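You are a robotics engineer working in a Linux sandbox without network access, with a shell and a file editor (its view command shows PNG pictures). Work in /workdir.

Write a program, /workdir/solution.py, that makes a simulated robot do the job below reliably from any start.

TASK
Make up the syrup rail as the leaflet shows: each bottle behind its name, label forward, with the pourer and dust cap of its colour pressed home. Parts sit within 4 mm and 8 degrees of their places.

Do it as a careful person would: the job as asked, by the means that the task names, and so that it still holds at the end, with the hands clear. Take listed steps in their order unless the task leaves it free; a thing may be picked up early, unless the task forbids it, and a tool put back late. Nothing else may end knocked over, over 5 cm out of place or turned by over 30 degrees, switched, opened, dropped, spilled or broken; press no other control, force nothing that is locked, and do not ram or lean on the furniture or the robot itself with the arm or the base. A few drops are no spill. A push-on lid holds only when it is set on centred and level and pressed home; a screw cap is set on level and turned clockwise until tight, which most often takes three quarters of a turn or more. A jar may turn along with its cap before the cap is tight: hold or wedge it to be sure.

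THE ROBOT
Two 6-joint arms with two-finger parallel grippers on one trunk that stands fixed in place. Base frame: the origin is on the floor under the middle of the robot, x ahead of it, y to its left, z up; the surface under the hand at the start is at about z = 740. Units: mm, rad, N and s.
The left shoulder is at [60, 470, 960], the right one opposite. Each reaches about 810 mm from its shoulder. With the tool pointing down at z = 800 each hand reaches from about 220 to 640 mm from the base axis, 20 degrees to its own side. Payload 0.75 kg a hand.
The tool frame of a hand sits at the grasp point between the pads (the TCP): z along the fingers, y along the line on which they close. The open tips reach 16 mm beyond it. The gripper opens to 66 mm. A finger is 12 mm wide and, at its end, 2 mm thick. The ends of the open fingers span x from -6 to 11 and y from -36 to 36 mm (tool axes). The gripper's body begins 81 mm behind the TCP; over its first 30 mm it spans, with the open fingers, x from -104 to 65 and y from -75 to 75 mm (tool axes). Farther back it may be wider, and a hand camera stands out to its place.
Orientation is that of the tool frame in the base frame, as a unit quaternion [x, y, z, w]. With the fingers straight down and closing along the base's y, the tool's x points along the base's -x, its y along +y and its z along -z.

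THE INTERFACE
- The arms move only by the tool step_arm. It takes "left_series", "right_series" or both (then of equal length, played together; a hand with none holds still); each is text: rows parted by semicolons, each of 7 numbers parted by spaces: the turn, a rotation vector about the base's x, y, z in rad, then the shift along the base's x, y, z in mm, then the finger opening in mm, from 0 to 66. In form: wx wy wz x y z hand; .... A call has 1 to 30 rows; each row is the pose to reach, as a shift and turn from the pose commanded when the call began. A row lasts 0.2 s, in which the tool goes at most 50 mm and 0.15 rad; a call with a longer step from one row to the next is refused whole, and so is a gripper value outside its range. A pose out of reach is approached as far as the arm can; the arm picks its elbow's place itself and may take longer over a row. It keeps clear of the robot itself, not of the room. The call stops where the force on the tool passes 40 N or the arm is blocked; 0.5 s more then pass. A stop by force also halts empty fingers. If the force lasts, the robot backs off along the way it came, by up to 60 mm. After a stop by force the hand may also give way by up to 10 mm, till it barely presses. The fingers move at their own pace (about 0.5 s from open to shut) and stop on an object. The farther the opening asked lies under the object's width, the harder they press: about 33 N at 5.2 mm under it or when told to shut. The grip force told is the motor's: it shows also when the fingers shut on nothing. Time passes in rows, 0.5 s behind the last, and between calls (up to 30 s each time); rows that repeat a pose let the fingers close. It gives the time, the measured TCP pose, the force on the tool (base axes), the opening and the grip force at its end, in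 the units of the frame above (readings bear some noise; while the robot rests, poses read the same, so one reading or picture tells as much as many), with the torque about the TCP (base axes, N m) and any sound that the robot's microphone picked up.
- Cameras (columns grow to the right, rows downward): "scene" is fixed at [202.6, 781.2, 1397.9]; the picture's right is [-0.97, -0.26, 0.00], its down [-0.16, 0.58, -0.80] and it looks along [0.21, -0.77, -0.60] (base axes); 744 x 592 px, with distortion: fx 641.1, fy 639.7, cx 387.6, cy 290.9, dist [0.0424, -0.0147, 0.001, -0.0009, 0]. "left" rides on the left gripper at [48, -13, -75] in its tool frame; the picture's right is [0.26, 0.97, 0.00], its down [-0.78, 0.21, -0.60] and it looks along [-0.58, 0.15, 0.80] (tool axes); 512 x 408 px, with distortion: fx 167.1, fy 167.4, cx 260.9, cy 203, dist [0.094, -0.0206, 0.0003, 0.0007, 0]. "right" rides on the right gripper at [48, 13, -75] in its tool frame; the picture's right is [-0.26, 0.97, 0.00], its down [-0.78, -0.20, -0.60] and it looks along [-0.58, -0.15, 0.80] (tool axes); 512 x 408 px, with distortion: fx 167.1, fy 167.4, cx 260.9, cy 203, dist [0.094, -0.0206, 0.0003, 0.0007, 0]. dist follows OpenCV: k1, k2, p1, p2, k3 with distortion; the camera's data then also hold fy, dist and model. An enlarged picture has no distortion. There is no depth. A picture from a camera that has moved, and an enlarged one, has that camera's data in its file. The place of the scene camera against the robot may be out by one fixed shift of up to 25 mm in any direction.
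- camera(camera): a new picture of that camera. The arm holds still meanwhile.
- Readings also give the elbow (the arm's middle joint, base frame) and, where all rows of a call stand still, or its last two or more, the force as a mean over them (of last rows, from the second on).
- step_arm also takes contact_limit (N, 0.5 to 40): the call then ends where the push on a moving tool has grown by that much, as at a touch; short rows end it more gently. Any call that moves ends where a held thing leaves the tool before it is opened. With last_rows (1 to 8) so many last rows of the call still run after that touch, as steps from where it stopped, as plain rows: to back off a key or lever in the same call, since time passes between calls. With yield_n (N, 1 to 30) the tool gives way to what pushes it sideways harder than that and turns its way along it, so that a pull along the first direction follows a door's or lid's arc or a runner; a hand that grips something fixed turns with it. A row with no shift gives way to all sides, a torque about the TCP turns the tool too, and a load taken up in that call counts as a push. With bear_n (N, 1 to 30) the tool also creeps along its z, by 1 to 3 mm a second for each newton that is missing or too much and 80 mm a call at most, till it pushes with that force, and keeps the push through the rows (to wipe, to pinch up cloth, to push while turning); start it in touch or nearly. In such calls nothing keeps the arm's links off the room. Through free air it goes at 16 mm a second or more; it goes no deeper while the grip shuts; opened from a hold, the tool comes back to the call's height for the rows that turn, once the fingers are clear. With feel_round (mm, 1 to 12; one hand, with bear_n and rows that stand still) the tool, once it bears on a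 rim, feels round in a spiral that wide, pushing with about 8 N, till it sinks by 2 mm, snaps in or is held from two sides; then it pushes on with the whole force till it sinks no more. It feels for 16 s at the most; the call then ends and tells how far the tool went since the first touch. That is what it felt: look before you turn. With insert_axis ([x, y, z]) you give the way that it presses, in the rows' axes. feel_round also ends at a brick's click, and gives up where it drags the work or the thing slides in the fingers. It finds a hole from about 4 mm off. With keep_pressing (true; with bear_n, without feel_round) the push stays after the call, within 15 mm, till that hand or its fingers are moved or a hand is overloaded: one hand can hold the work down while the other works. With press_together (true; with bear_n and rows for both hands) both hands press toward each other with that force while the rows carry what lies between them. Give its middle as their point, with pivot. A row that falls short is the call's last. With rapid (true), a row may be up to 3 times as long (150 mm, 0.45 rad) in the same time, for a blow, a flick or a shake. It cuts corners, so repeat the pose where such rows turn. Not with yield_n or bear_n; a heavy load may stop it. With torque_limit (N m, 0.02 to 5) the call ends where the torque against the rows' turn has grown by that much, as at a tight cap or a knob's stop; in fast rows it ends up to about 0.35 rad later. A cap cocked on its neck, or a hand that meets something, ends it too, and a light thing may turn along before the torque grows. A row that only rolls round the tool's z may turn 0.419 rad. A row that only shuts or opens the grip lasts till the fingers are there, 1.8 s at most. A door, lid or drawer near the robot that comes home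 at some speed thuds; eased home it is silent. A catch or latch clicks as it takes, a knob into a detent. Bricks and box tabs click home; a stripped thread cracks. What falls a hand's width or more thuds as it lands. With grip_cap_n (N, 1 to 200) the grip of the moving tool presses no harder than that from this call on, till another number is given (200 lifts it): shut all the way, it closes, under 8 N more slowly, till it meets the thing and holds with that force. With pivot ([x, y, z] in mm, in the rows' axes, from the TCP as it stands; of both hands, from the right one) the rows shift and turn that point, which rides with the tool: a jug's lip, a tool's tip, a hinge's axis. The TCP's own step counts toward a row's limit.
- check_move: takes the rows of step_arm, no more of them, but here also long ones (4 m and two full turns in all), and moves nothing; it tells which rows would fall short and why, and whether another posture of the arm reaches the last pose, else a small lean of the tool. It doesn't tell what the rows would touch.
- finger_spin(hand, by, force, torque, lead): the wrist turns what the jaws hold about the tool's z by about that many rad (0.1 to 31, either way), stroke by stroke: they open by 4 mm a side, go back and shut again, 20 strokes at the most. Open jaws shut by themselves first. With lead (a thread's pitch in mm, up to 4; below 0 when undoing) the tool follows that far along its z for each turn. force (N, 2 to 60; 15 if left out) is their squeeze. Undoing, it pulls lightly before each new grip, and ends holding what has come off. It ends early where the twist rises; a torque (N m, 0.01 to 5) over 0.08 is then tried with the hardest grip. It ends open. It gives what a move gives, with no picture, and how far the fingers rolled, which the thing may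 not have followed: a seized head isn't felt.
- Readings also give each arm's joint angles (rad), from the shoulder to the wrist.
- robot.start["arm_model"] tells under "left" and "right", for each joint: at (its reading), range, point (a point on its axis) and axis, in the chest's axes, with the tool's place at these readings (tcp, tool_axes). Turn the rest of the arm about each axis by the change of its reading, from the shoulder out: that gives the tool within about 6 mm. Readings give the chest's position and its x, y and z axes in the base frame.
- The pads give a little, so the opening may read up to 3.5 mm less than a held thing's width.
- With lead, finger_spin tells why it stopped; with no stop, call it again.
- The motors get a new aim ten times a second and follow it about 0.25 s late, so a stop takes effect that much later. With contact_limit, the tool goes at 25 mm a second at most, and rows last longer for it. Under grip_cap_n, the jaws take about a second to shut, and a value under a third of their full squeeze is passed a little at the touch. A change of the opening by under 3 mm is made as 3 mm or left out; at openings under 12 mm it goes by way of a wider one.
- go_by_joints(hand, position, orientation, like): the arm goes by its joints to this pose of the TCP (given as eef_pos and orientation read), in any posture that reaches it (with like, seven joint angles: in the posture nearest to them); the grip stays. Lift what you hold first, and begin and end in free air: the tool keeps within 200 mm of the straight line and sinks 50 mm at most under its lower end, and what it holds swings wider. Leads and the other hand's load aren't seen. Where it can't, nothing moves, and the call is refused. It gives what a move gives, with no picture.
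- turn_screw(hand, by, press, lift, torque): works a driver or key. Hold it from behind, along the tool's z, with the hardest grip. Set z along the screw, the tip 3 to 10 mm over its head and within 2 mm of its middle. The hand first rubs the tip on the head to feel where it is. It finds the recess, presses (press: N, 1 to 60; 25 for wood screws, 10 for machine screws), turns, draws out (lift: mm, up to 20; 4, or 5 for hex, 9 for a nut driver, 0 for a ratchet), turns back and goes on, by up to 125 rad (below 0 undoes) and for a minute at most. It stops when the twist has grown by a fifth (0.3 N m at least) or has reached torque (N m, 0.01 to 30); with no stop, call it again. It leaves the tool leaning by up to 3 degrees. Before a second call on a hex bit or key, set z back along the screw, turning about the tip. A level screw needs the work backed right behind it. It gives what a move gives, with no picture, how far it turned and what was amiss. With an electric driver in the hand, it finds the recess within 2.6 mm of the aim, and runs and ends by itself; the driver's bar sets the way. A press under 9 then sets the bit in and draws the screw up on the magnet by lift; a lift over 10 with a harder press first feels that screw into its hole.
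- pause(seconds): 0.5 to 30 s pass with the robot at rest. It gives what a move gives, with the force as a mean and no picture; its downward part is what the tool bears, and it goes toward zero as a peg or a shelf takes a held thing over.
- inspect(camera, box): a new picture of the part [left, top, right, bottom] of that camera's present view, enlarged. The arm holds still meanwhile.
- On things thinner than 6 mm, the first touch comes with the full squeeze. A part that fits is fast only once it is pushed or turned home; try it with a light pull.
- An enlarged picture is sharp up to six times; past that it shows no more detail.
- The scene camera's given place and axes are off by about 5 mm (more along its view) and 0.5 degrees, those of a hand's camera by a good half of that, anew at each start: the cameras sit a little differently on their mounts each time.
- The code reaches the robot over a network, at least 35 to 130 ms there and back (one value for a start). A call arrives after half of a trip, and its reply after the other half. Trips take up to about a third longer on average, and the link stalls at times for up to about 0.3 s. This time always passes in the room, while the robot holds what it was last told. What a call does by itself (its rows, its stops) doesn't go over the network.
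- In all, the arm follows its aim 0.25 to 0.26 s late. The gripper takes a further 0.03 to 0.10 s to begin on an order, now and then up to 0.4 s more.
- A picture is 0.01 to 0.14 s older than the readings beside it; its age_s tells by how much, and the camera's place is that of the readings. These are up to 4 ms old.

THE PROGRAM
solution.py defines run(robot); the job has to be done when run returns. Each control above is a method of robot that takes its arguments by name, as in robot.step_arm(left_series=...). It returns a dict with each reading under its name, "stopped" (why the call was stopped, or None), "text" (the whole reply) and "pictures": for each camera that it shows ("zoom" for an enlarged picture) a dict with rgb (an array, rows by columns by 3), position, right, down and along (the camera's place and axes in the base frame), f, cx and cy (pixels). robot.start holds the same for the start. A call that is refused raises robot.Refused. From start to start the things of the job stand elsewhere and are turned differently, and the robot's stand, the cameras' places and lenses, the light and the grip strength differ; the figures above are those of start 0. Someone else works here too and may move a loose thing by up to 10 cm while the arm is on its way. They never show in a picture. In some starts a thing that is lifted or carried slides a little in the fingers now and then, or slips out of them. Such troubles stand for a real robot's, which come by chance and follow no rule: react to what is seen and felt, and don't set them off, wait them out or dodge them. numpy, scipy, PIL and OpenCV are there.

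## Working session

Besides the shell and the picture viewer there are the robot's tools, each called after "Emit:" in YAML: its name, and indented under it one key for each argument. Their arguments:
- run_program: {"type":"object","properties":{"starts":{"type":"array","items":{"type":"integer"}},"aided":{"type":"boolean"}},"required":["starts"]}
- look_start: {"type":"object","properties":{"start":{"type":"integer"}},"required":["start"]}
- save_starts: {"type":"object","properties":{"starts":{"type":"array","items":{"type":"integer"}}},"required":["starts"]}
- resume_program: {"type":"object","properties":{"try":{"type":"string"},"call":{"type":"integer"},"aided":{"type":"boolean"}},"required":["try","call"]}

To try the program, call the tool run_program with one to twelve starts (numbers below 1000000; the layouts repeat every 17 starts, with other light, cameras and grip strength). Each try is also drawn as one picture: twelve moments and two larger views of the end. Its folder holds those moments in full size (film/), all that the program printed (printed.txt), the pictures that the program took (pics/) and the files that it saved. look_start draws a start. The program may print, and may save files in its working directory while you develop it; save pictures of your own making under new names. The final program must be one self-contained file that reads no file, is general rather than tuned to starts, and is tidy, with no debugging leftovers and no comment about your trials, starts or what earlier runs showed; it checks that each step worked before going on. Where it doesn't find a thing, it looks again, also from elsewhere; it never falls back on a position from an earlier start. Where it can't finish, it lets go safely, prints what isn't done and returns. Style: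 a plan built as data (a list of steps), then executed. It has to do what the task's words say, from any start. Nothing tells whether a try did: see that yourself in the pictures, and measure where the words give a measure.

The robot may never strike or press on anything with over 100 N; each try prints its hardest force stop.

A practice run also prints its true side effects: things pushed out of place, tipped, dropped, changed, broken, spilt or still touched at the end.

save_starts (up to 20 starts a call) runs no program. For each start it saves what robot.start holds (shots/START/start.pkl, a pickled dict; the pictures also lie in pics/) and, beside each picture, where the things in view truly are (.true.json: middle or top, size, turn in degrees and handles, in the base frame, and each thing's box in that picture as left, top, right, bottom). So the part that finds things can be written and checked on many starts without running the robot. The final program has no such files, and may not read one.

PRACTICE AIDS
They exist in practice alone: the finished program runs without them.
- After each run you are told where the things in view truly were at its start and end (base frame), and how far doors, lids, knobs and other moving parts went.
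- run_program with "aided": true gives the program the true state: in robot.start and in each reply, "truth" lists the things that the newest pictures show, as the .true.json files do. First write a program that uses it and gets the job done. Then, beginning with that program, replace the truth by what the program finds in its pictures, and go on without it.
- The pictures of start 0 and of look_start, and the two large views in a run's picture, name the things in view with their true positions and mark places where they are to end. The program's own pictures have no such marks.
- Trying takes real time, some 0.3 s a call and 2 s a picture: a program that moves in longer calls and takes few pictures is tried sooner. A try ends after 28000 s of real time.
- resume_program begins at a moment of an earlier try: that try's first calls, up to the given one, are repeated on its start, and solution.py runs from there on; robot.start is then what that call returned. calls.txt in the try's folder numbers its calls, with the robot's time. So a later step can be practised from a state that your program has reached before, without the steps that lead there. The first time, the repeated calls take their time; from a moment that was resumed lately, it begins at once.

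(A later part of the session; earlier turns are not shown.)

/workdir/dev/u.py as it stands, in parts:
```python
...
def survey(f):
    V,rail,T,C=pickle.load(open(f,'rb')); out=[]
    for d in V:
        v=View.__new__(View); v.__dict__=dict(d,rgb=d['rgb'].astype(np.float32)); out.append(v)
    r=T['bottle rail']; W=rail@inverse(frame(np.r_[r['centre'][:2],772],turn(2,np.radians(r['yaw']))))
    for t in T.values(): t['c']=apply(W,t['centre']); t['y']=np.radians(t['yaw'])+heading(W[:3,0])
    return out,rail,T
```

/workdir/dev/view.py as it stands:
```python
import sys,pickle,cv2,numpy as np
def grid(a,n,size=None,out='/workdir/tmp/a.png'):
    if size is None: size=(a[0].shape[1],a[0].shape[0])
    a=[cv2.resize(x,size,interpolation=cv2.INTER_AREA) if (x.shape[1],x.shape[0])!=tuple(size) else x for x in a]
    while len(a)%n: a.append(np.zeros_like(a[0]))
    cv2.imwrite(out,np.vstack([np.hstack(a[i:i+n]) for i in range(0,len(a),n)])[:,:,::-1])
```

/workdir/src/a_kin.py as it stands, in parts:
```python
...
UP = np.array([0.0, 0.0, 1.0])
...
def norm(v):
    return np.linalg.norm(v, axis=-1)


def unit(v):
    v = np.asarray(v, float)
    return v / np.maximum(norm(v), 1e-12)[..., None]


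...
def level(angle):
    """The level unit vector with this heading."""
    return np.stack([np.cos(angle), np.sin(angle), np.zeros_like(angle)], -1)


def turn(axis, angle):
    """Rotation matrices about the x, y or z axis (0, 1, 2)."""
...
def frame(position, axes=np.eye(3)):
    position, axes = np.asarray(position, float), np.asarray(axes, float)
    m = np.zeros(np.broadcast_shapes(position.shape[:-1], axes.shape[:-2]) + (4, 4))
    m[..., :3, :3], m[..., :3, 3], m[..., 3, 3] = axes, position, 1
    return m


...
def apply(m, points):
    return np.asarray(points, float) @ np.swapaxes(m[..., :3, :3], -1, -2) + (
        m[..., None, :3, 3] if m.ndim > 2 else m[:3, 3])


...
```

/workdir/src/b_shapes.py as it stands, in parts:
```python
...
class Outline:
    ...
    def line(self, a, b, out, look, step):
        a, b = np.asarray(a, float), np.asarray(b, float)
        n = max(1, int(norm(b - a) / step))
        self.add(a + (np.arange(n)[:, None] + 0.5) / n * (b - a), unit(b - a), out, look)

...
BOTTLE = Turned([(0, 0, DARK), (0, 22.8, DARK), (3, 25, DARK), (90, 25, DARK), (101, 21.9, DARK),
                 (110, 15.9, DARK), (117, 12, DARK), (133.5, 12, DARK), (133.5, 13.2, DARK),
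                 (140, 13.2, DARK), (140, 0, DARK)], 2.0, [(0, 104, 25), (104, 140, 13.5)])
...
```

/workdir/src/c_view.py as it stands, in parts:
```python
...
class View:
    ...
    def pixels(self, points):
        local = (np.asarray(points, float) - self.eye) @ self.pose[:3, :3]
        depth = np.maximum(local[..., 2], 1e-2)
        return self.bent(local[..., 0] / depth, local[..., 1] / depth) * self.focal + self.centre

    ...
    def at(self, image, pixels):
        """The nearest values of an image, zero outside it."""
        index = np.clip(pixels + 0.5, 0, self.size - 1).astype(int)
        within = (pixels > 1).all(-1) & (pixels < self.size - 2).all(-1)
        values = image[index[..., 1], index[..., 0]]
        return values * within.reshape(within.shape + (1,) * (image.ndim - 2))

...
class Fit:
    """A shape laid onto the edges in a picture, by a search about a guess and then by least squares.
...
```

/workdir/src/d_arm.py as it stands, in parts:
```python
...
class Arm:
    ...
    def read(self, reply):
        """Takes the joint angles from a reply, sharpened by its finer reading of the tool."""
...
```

View /workdir/tmp/a.png

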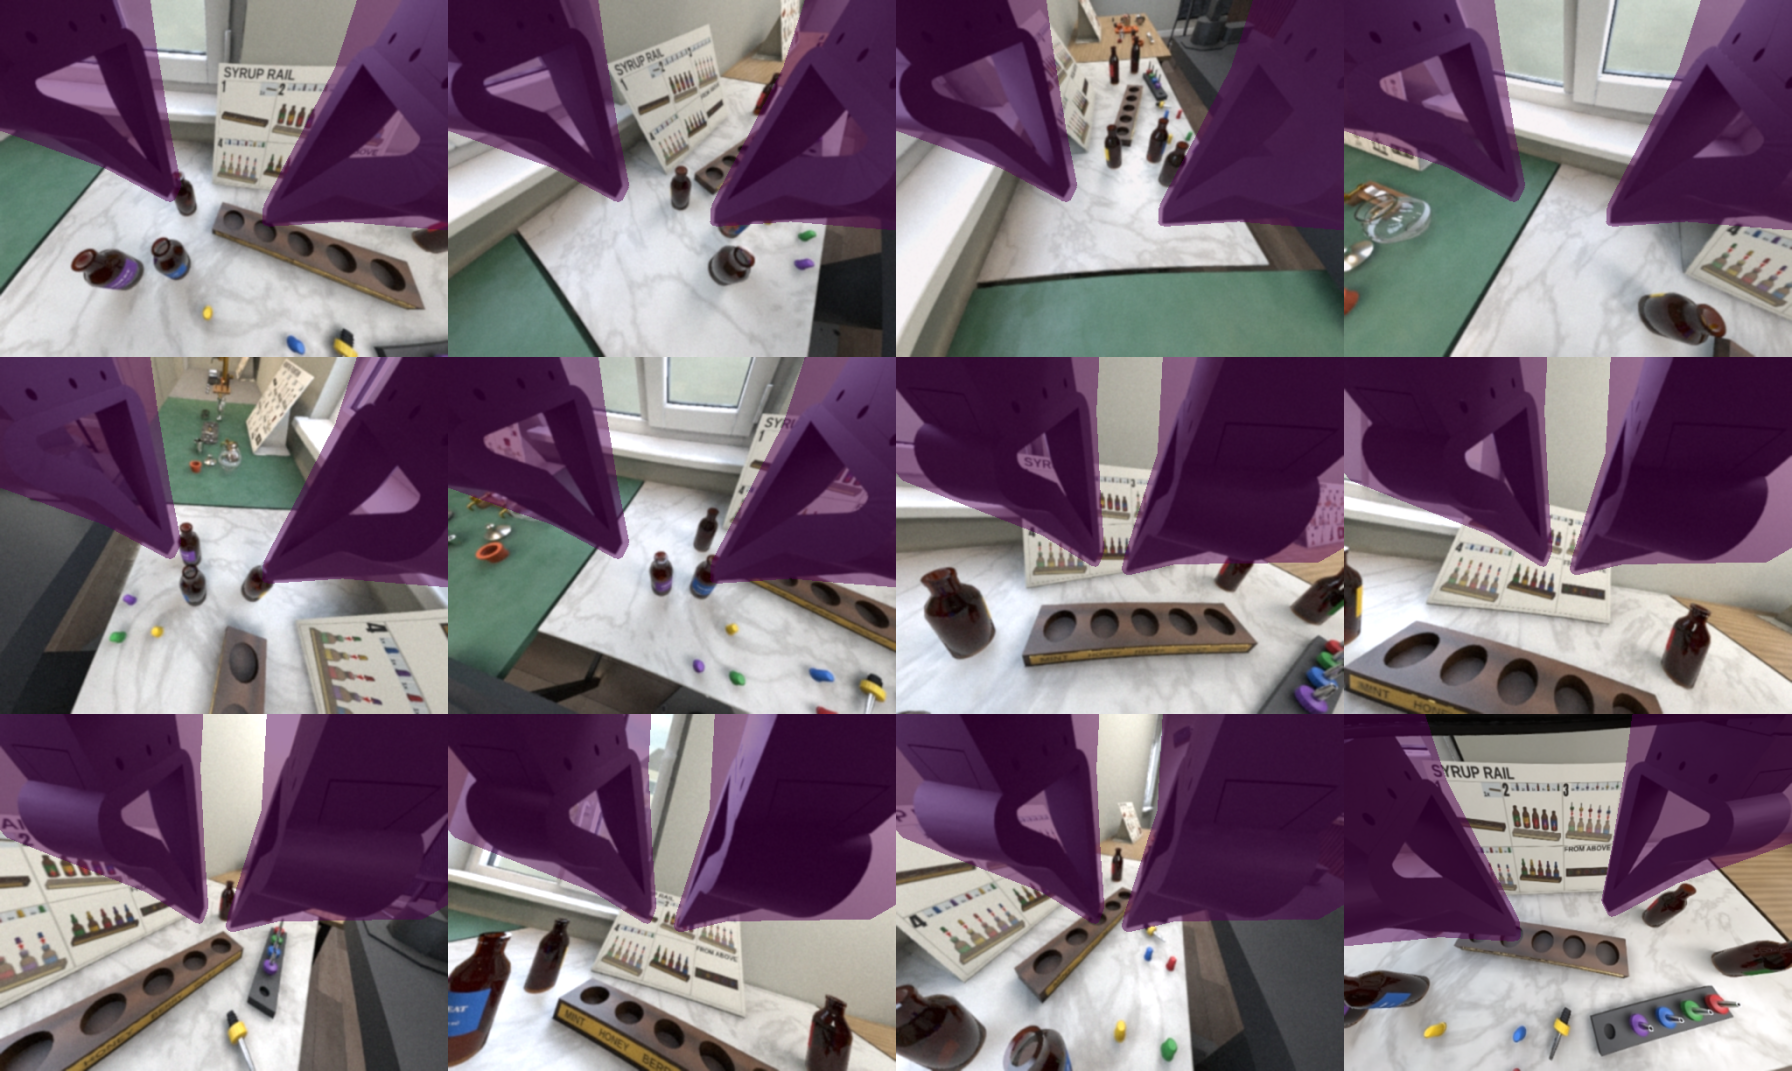

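```bash
cd /workdir; cat > tmp/t.py <<'E'
exec(open('dev/u.py').read())
a=[]
X,Y=np.meshgrid(np.arange(1100,100,-2.5),np.arange(800,-800,-2.5),indexing='ij'); G=np.stack([X,Y,X*0+740],-1)
import warnings; warnings.simplefilter('ignore')
for s in (1,3,8,10,12,15):
    V,rail,T=survey(f'runs/017_start{s}/survey.pkl'); S=[]
    for v in V:
        p=v.pixels(G); ok=v.at(~v.blind,p)&(norm(G-v.eye)<620); S.append(np.where(ok[...,None],v.at(v.rgb,p),np.nan))
    im=np.clip(np.nan_to_num(np.nanmedian(S,0))*215,0,255).astype(np.uint8)
    for x in range(200,1100,100): cv2.line(im,(0,int((1100-x)/2.5)),(640,int((1100-x)/2.5)),(255,0,0)) if x%200==0 else 0
    for y in range(-600,700,200): cv2.line(im,(int((800-y)/2.5),0),(int((800-y)/2.5),400),(255,0,0))
    a.append(im)
grid(a,3)
E
python3 tmp/t.py
```

```text
(no output)
```

View /workdir/tmp/a.png

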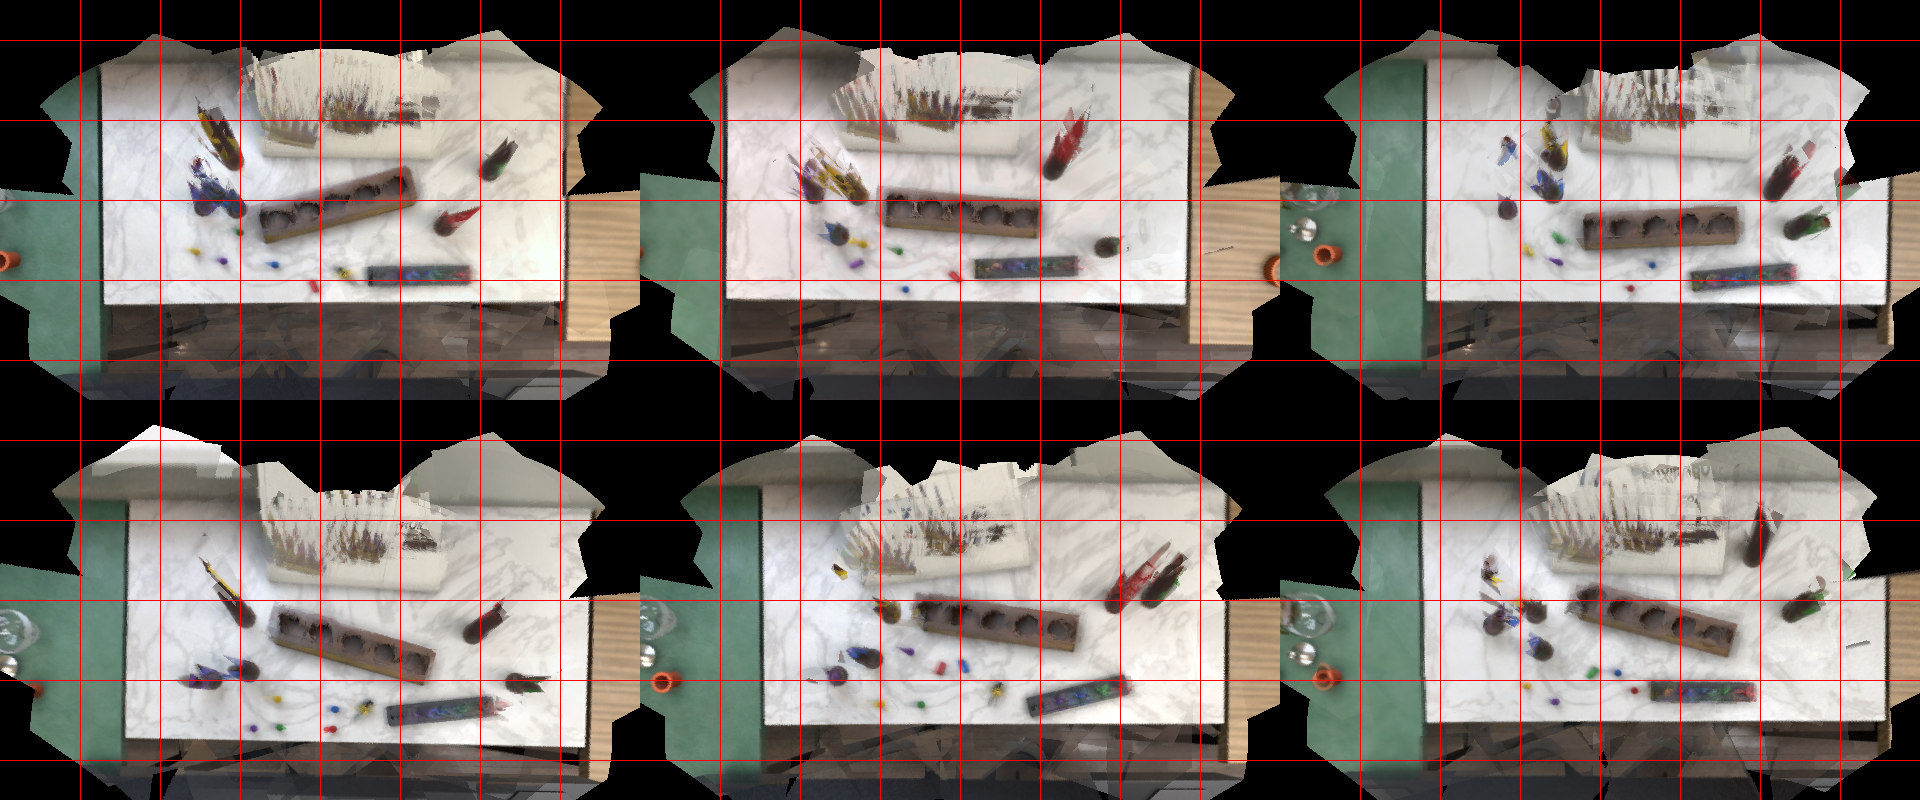

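```bash
cd /workdir; cat > tmp/t.py <<'E'
exec(open('dev/u.py').read())
a=[]
A,Z=np.meshgrid(np.radians(np.arange(-90,90,.5)),np.arange(100,0,-.5))
for s in (1,3,12):
    V,rail,T=survey(f'runs/017_start{s}/survey.pkl')
    for n in('mint','honey','berry','violet','orgeat'):
        t=T[n+' bottle']; P=frame(np.r_[t['c'][:2],740],turn(2,t['y']-np.pi/2))
        def q(v):
            p=v.pixels(apply(P,[[0,0,5],[0,0,90],[25,0,50]])); d=v.eye-t['c']; return v.at(~v.blind,p).all()*(unit(d)@P[:3,0])**3/norm(d)
        v=max(V,key=q); f=Fit(v,BOTTLE,P,(4,.01),search=6); uv=np.float32(v.pixels(apply(f.pose,level(A)*25+Z[...,None]*UP)))
        im=np.clip(cv2.remap(v.rgb,uv[...,0],uv[...,1],cv2.INTER_CUBIC)*215,0,255).astype(np.uint8)
        for x in range(0,360,60): im[:,x]=255
        for z in range(0,200,40): im[z]=255
        a.append(im)
grid(a,5)
from scipy.optimize import minimize
L=[l for r in('015','014','012') for l in pickle.load(open(f'runs/{r}_start0/log.pkl','rb')) if l['name'] in('held','held2','pre','at') and 400<l['pic']['f']<800]
print([(l['name'],int(l['pic']['f'])) for l in L])
E
python3 tmp/t.py
```

```text
[('pre', 459), ('pre', 793), ('held', 442), ('held', 439), ('pre', 454), ('pre', 752), ('held', 431), ('held', 434), ('pre', 449), ('pre', 687), ('at', 450), ('held', 444), ('held2', 447)]
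```

View /workdir/tmp/a.png

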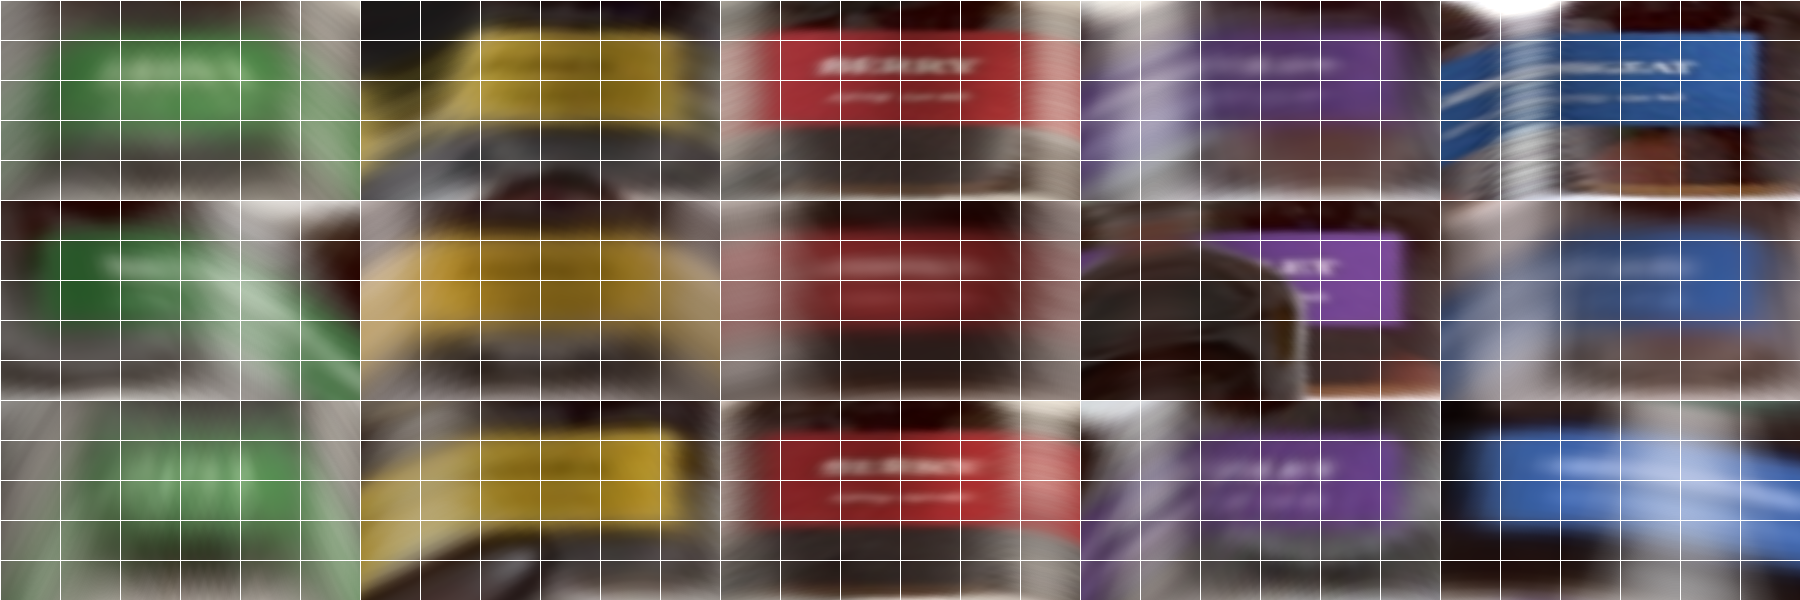

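```bash
cd /workdir && ls -la . src dev && wc -l src/* && cat src/a_kin.py src/b_shapes.py
```

```text
.:
total 84
drwxr-xr-x  9 agent agent  4096 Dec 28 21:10 .
drwxr-xr-x 22 root  root   4096 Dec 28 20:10 ..
-rwxr-xr-x  1 agent agent    93 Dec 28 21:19 build.sh
drwxr-xr-x  2 agent agent  4096 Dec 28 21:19 dev
drwxr-xr-x  2 agent agent  4096 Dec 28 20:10 pics
drwxr-xr-x 30 agent agent  4096 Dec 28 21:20 runs
drwxr-xr-x 19 agent agent  4096 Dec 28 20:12 shots
-rw-r--r--  1 agent agent 44247 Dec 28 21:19 solution.py
drwxr-xr-x  2 agent agent  4096 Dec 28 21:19 src
drwxr-xr-x  3 agent agent  4096 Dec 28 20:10 start0
drwxr-xr-x  2 agent agent  4096 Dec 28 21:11 tmp

dev:
total 104
drwxr-xr-x 2 agent agent 4096 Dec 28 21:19 .
drwxr-xr-x 9 agent agent 4096 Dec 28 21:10 ..
-rw-r--r-- 1 agent agent 3251 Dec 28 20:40 arm0.py
-rw-r--r-- 1 agent agent 1348 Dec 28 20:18 cam.py
-rw-r--r-- 1 agent agent 1538 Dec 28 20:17 e1.py
-rw-r--r-- 1 agent agent 1196 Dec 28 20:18 e2.py
-rw-r--r-- 1 agent agent 1190 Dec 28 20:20 e3.py
-rw-r--r-- 1 agent agent 1855 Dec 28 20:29 e4.py
-rw-r--r-- 1 agent agent 1456 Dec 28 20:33 e5.py
-rw-r--r-- 1 agent agent  874 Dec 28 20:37 e6.py
-rw-r--r-- 1 agent agent 1790 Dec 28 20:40 e7.py
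-rw-r--r-- 1 agent agent 1371 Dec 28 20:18 ebase.py
-rw-r--r-- 1 agent agent 2013 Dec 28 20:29 kin.py
-rw-r--r-- 1 agent agent 1709 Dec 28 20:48 sor.py
-rw-r--r-- 1 agent agent 2023 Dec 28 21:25 u.py
-rw-r--r-- 1 agent agent 1261 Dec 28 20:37 util.py
-rw-r--r-- 1 agent agent  395 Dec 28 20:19 view.py
-rw-r--r-- 1 agent agent 5342 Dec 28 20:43 vis0.py
-rw-r--r-- 1 agent agent 4314 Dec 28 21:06 x0.py
-rw-r--r-- 1 agent agent 3121 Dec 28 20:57 x1.py
-rw-r--r-- 1 agent agent 1330 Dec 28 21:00 x2.py
-rw-r--r-- 1 agent agent 2190 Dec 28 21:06 x3.py
-rw-r--r-- 1 agent agent 1173 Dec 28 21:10 x4.py
-rw-r--r-- 1 agent agent  512 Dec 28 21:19 x5.py

src:
total 64
drwxr-xr-x 2 agent agent  4096 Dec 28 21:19 .
drwxr-xr-x 9 agent agent  4096 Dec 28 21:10 ..
-rw-r--r-- 1 agent agent  5184 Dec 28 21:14 a_kin.py
-rw-r--r-- 1 agent agent  7261 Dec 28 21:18 b_shapes.py
-rw-r--r-- 1 agent agent 10080 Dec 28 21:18 c_view.py
-rw-r--r-- 1 agent agent  9219 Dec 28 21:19 d_arm.py
-rw-r--r-- 1 agent agent  5914 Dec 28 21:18 e_plan.py
-rw-r--r-- 1 agent agent  2086 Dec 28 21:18 f_find.py
-rw-r--r-- 1 agent agent  3991 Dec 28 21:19 g_bench.py
  147 src/a_kin.py
  157 src/b_shapes.py
  181 src/c_view.py
  179 src/d_arm.py
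  112 src/e_plan.py
   39 src/f_find.py
   81 src/g_bench.py
  896 total
import itertools

import cv2
import numpy as np
from scipy.optimize import least_squares
from scipy.sparse.csgraph import dijkstra
from scipy.spatial.transform import Rotation

# ---------------------------------------------------------------- geometry

UP = np.array([0.0, 0.0, 1.0])
HANDS = ("left", "right")
SIDE = {"left": -1.0, "right": 1.0}
SHOULDER = {"left": np.array([60.0, 470.0, 960.0]), "right": np.array([60.0, -470.0, 960.0])}
UPPER_ARM, UPPER_BEND, FOREARM, HAND = 305.85, 0.19595, 300.0, 199.9
JOINT_LOW = np.array([-1.5, -1.2, 0.4, -2.92, 0.17, -2.92])
JOINT_HIGH = np.array([1.7, 1.16, 2.7, 2.92, 2.1, 2.92])
FLANGE = np.array([[0.0, 0.0, 1.0], [0.0, 1.0, 0.0], [-1.0, 0.0, 0.0]])


def norm(v):
    return np.linalg.norm(v, axis=-1)


def unit(v):
    v = np.asarray(v, float)
    return v / np.maximum(norm(v), 1e-12)[..., None]


def wrap(angle):
    return (angle + np.pi) % (2 * np.pi) - np.pi


def heading(v):
    return np.arctan2(v[..., 1], v[..., 0])


def level(angle):
    """The level unit vector with this heading."""
    return np.stack([np.cos(angle), np.sin(angle), np.zeros_like(angle)], -1)


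def turn(axis, angle):
    """Rotation matrices about the x, y or z axis (0, 1, 2)."""
    angle = np.asarray(angle, float)
    i, j = (axis + 1) % 3, (axis + 2) % 3
    m = np.zeros(angle.shape + (3, 3))
    m[..., axis, axis] = 1
    m[..., i, i] = m[..., j, j] = np.cos(angle)
    m[..., j, i] = np.sin(angle)
    m[..., i, j] = -m[..., j, i]
    return m


def rot(vector):
    return Rotation.from_rotvec(vector).as_matrix()


def rotvec(matrix):
    return Rotation.from_matrix(matrix).as_rotvec()


def swing(a, b):
    """The shortest rotation that takes direction a to direction b."""
    c = np.cross(a, b)
    return rot(unit(c) * np.arctan2(norm(c), np.dot(a, b)))


def frame(position, axes=np.eye(3)):
    position, axes = np.asarray(position, float), np.asarray(axes, float)
    m = np.zeros(np.broadcast_shapes(position.shape[:-1], axes.shape[:-2]) + (4, 4))
    m[..., :3, :3], m[..., :3, 3], m[..., 3, 3] = axes, position, 1
    return m


def inverse(m):
    axes = np.swapaxes(m[..., :3, :3], -1, -2)
    return frame(-(axes @ m[..., :3, 3:])[..., 0], axes)


def apply(m, points):
    return np.asarray(points, float) @ np.swapaxes(m[..., :3, :3], -1, -2) + (
        m[..., None, :3, 3] if m.ndim > 2 else m[:3, 3])


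def shifted(m, by):
    return frame(m[..., :3, 3] + by, m[..., :3, :3])


def between(a, b, shares):
    """Poses on the straight way from a to b."""
    shares = np.asarray(shares, float)[:, None]
    spin = rotvec(b[:3, :3] @ a[:3, :3].T)
    return frame(a[:3, 3] + shares * (b[:3, 3] - a[:3, 3]), rot(shares * spin) @ a[:3, :3])


def tool_axes(yaw, tilt):
    """Fingers leaning by tilt from straight down toward the heading yaw, closing level."""
    return turn(2, yaw) @ turn(1, np.pi / 2 - np.asarray(tilt)) @ FLANGE


def chain(hand, q):
    """Tool pose, and a point on and the direction of each joint axis."""
    q, s = np.asarray(q, float), SIDE[hand]
    waist = turn(2, s * q[..., 0])
    elbow = SHOULDER[hand] + (waist @ turn(1, q[..., 1] + UPPER_BEND))[..., 2] * UPPER_ARM
    forearm = waist @ turn(1, q[..., 1] + q[..., 2] - np.pi / 2)
    wrist = elbow + forearm[..., 0] * FOREARM
    rolled = forearm @ turn(0, s * q[..., 3])
    flange = rolled @ turn(1, q[..., 4]) @ turn(0, s * q[..., 5])
    base = np.broadcast_to(SHOULDER[hand], elbow.shape)
    points = np.stack([base, base, elbow, wrist, wrist, wrist], -2)
    axes = np.stack([s * waist[..., 2], waist[..., 1], waist[..., 1], s * forearm[..., 0],
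                     rolled[..., 1], s * flange[..., 0]], -2)
    return frame(wrist + flange[..., 0] * HAND, flange @ FLANGE), points, axes


def forward(hand, q):
    return chain(hand, q)[0]


def levers(hand, q, point, direction):
    """Torque at each joint, in N m for each newton along direction at point."""
    _, points, axes = chain(hand, q)
    arms = np.asarray(point)[..., None, :] - points
    return (np.cross(arms, np.asarray(direction)[..., None, :]) * axes).sum(-1) / 1000


def solve(hand, tool):
    """Joint angles for tool poses, with the elbow up and the wrist bent forward; NaN out of reach."""
    s = SIDE[hand]
    d = tool[..., :3, 3] - HAND * tool[..., :3, 2] - SHOULDER[hand]
    span = norm(d)
    with np.errstate(invalid="ignore"):
        lift = np.arccos((UPPER_ARM ** 2 + span ** 2 - FOREARM ** 2) / (2 * UPPER_ARM * span))
        bend = np.arccos((span ** 2 - UPPER_ARM ** 2 - FOREARM ** 2) / (2 * UPPER_ARM * FOREARM))
    q1 = np.arctan2(norm(d[..., :2]), d[..., 2]) - lift - UPPER_BEND
    q2 = bend + UPPER_BEND
    forearm = turn(2, heading(d)) @ turn(1, q1 + q2 - np.pi / 2)
    m = np.swapaxes(forearm, -1, -2) @ tool[..., :3, :3] @ FLANGE.T
    return np.stack([s * heading(d), q1, q2, s * np.arctan2(m[..., 1, 0], -m[..., 2, 0]),
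                     np.arccos(np.clip(m[..., 0, 0], -1, 1)), s * np.arctan2(m[..., 0, 1], m[..., 0, 2])], -1)


def usable(q, spare=0.0):
    """Whether postures keep off the joints' ends, a stretched elbow and a straight wrist."""
    return ((q > JOINT_LOW + spare) & (q < JOINT_HIGH - spare)).all(-1)

# ---------------------------------------------------------------- shapes

TABLE = 740.0
DARK, TINT, STEEL, BRASS, HOLE = range(5)


class Outline:
    """Points on the edges of a thing, the way along and out of each edge, and what it bounds."""

    def __init__(self):
        self.rows = [np.zeros((0, 10))]

    def add(self, points, along, out, look):
        points = np.atleast_2d(points)
        columns = [np.broadcast_to(v, points.shape) for v in (points, along, out)]
        self.rows.append(np.column_stack(columns + [np.full(len(points), look)]))

    def line(self, a, b, out, look, step):
        a, b = np.asarray(a, float), np.asarray(b, float)
        n = max(1, int(norm(b - a) / step))
        self.add(a + (np.arange(n)[:, None] + 0.5) / n * (b - a), unit(b - a), out, look)

    def table(self):
        return np.vstack(self.rows)


def ring(n):
    return level((np.arange(n) + 0.5) * 2 * np.pi / n)


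class Turned:
    """A round part: rows of height, radius and the look of the wall up to the next row."""

    def __init__(self, rows, step, rods):
        self.z, self.r, self.look = np.array(rows, float).T
        self.step, self.length, self.rods = step, self.z[-1], rods
        self.normals = unit(np.c_[np.diff(self.z), -np.diff(self.r)])
        self.walls = np.flatnonzero(np.diff(self.z) > 0)
        self.middle = UP * self.length / 2

    def hulls(self, look=None):
        return [np.vstack([ring(16) * self.r[k] + UP * self.z[k] for k in (i, i + 1)])
                for i in self.walls if look in (None, self.look[i])]

    def outline(self, eye):
        edges, z, r = Outline(), self.z, self.r
        for i in self.walls:
            radial, axial = self.normals[i]
            cosine = (r[i] - axial / radial * (eye[2] - z[i])) / max(norm(eye[:2]), 1e-6)
            for side in (-1, 1) if abs(cosine) < 1 else ():
                e = level(heading(eye) + side * np.arccos(cosine))
                edges.line(e * r[i] + UP * z[i], e * r[i + 1] + UP * z[i + 1],
                           e * radial + UP * axial, self.look[i], self.step)
        for i in range(1, len(z) - 1):
            e = ring(max(1, int(2 * np.pi * r[i] / self.step)))
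            points = e * r[i] + UP * z[i]
            a, b = (e * radial + UP * axial for radial, axial in self.normals[i - 1:i + 1])
            turning = ((eye - points) * a).sum(1) * ((eye - points) * b).sum(1) < 0
            edges.add(points[turning], np.cross(UP, e[turning]), unit(a + b)[turning], self.look[i])
        rows = edges.table()
        return rows[~self.hides(eye, rows[:, :3], rows[:, 9])]

    def hides(self, eye, points, looks):
        """Which points lie behind the part, or before a wall of their own look."""
        i, d = self.walls, (points - eye)[:, None]
        slope = np.diff(self.r)[i] / np.diff(self.z)[i]
        dz = np.where(np.abs(d[..., 2]) < 1e-6, 1e-6, d[..., 2])
        ends = np.sort([(self.z[k] - eye[2]) / dz for k in (i, i + 1)], 0)
        low, high = ends[0], np.minimum(ends[1], np.where(looks[:, None] == self.look[i], 9, 1))
        r0, dr = self.r[i] + slope * (eye[2] - self.z[i]), slope * dz
        bend = (d[..., :2] ** 2).sum(-1) - dr ** 2
        nearest = (r0 * dr - d[..., :2] @ eye[:2]) / np.where(np.abs(bend) < 1e-6, 1e-6, bend)
        t = np.stack([low, high, np.clip(nearest, low, high)])
        depth = (r0 + dr * t - norm(eye[:2] + t[..., None] * d[..., :2])).max(0)
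        return ((depth > 0.1) & (low < high)).any(1)


class Holder:
    """A dark bar with a row of five holes along its x; the origin is the middle of its top."""

    def __init__(self, size, pitch, radius, depth, plate=None):
        self.size, self.radius, self.depth, self.plate = np.array(size, float), radius, depth, plate
        self.holes = np.outer(np.arange(-2, 3), [pitch, 0, 0])
        self.middle = -UP * size[2] / 2

    def hulls(self, look=None):
        return [self.middle + self.size * np.array(list(itertools.product((-0.5, 0.5), repeat=3)))]

    def outline(self, eye):
        edges, axes, half = Outline(), np.eye(3), self.size / 2
        for i, j, k in ((0, 1, 2), (1, 2, 0), (2, 0, 1)):
            for a, b in itertools.product((axes[j], -axes[j]), (axes[k], -axes[k])):
                middle = self.middle + (a + b) * half
                if ((eye - middle) @ a > 0) != ((eye - middle) @ b > 0):
                    out = b if (eye - middle) @ a > 0 else a
                    wider = (a + b) * [1, 1, 0] * (middle[2] < 1 - self.size[2] and bool(self.plate))
                    edges.line(middle + wider - axes[i] * half, middle + wider + axes[i] * half,
                               out, DARK, 4)
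        if self.plate and eye[1] < -self.size[1]:
            width, top, bottom = self.plate
            y = -half[1] - 0.3
            edges.line([-width, y, top], [width, y, top], UP, BRASS, 4)
            edges.line([-width, y, bottom], [width, y, bottom], -UP, BRASS, 4)
        e = ring(int(1.4 * self.radius))
        for hole in self.holes:
            edges.add(hole + e * self.radius, np.cross(UP, e), e, HOLE)
        return edges.table()


class Fingers:
    """Both fingers at one opening, in the tool's frame."""

    middle = np.zeros(3)

    def __init__(self, gap):
        self.gap = gap

    def sides(self, points):
        return [(np.array(points, float) + [0, self.gap / 2, 0]) * [1, s, 1] for s in (-1, 1)]

    def hulls(self, look=None):
        cuts = [[(x, y, z) for x in xs for y in ys] for z, xs, ys in (
            (16.2, (-2.7, 7.7), (-0.2, 2.2)), (-20, (-16, 14.5), (3.4, 19.2)), (-52, (-31, 28), (6.6, 30)),
            (-84, (-31, 20), (0, 36)))]
        return [hull for a, b in zip(cuts, cuts[1:]) for hull in self.sides(a + b)]

    def outline(self, eye):
        edges = Outline()
        for a, b, c, d, e in self.sides([(7.45, 0, 16), (-2.45, 0, 16), (-15.65, 3.65, -20),
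                                         (7.45, 2, 16), (14.2, 18.85, -20)]):
            edges.line(a, b, UP, DARK, 0.5)
            edges.line(b, c, [-1, 0, 0], DARK, 1.2)
            edges.line(d, e, [0, np.sign(e[1]), 0], DARK, 1.2)
        return edges.table()


class Leaflet:
    """A leaning board; the origin is the middle of its foot, and z runs up its face."""

    size = np.array([420.0, 6.0, 324.0])
    middle = np.array([0.0, 3.0, 162.0])
    lean = frame(0 * UP, turn(0, -0.63))
    hulls = Holder.hulls


RAIL = Holder((380, 76, 32), 74, 25.5, 22, plate=(182, -6, -25.8))
BLOCK = Holder((250, 48, 18), 50, 9, 13)
LEAFLET = Leaflet()
BOTTLE = Turned([(0, 0, DARK), (0, 22.8, DARK), (3, 25, DARK), (90, 25, DARK), (101, 21.9, DARK),
                 (110, 15.9, DARK), (117, 12, DARK), (133.5, 12, DARK), (133.5, 13.2, DARK),
                 (140, 13.2, DARK), (140, 0, DARK)], 2.0, [(0, 104, 25), (104, 140, 13.5)])
POURER = Turned([(0, 0, DARK), (0, 6.2, DARK), (4, 8.3, DARK), (21, 8.3, TINT), (21, 13.4, TINT),
                 (32, 13.4, TINT), (36, 5, STEEL), (36, 4.45, STEEL), (49.5, 4.45, STEEL),
                 (68, 3, STEEL), (68, 0, STEEL)], 0.8, [(0, 20, 9), (20, 34, 13.5), (34, 68, 4.5)])
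CAP = Turned([(0, 0, TINT), (0, 9, TINT), (3, 9, TINT), (3.8, 7.8, TINT), (29, 7, TINT),
              (32, 5.07, TINT), (32, 0, TINT)], 0.8, [(0, 32, 8.5)])
```

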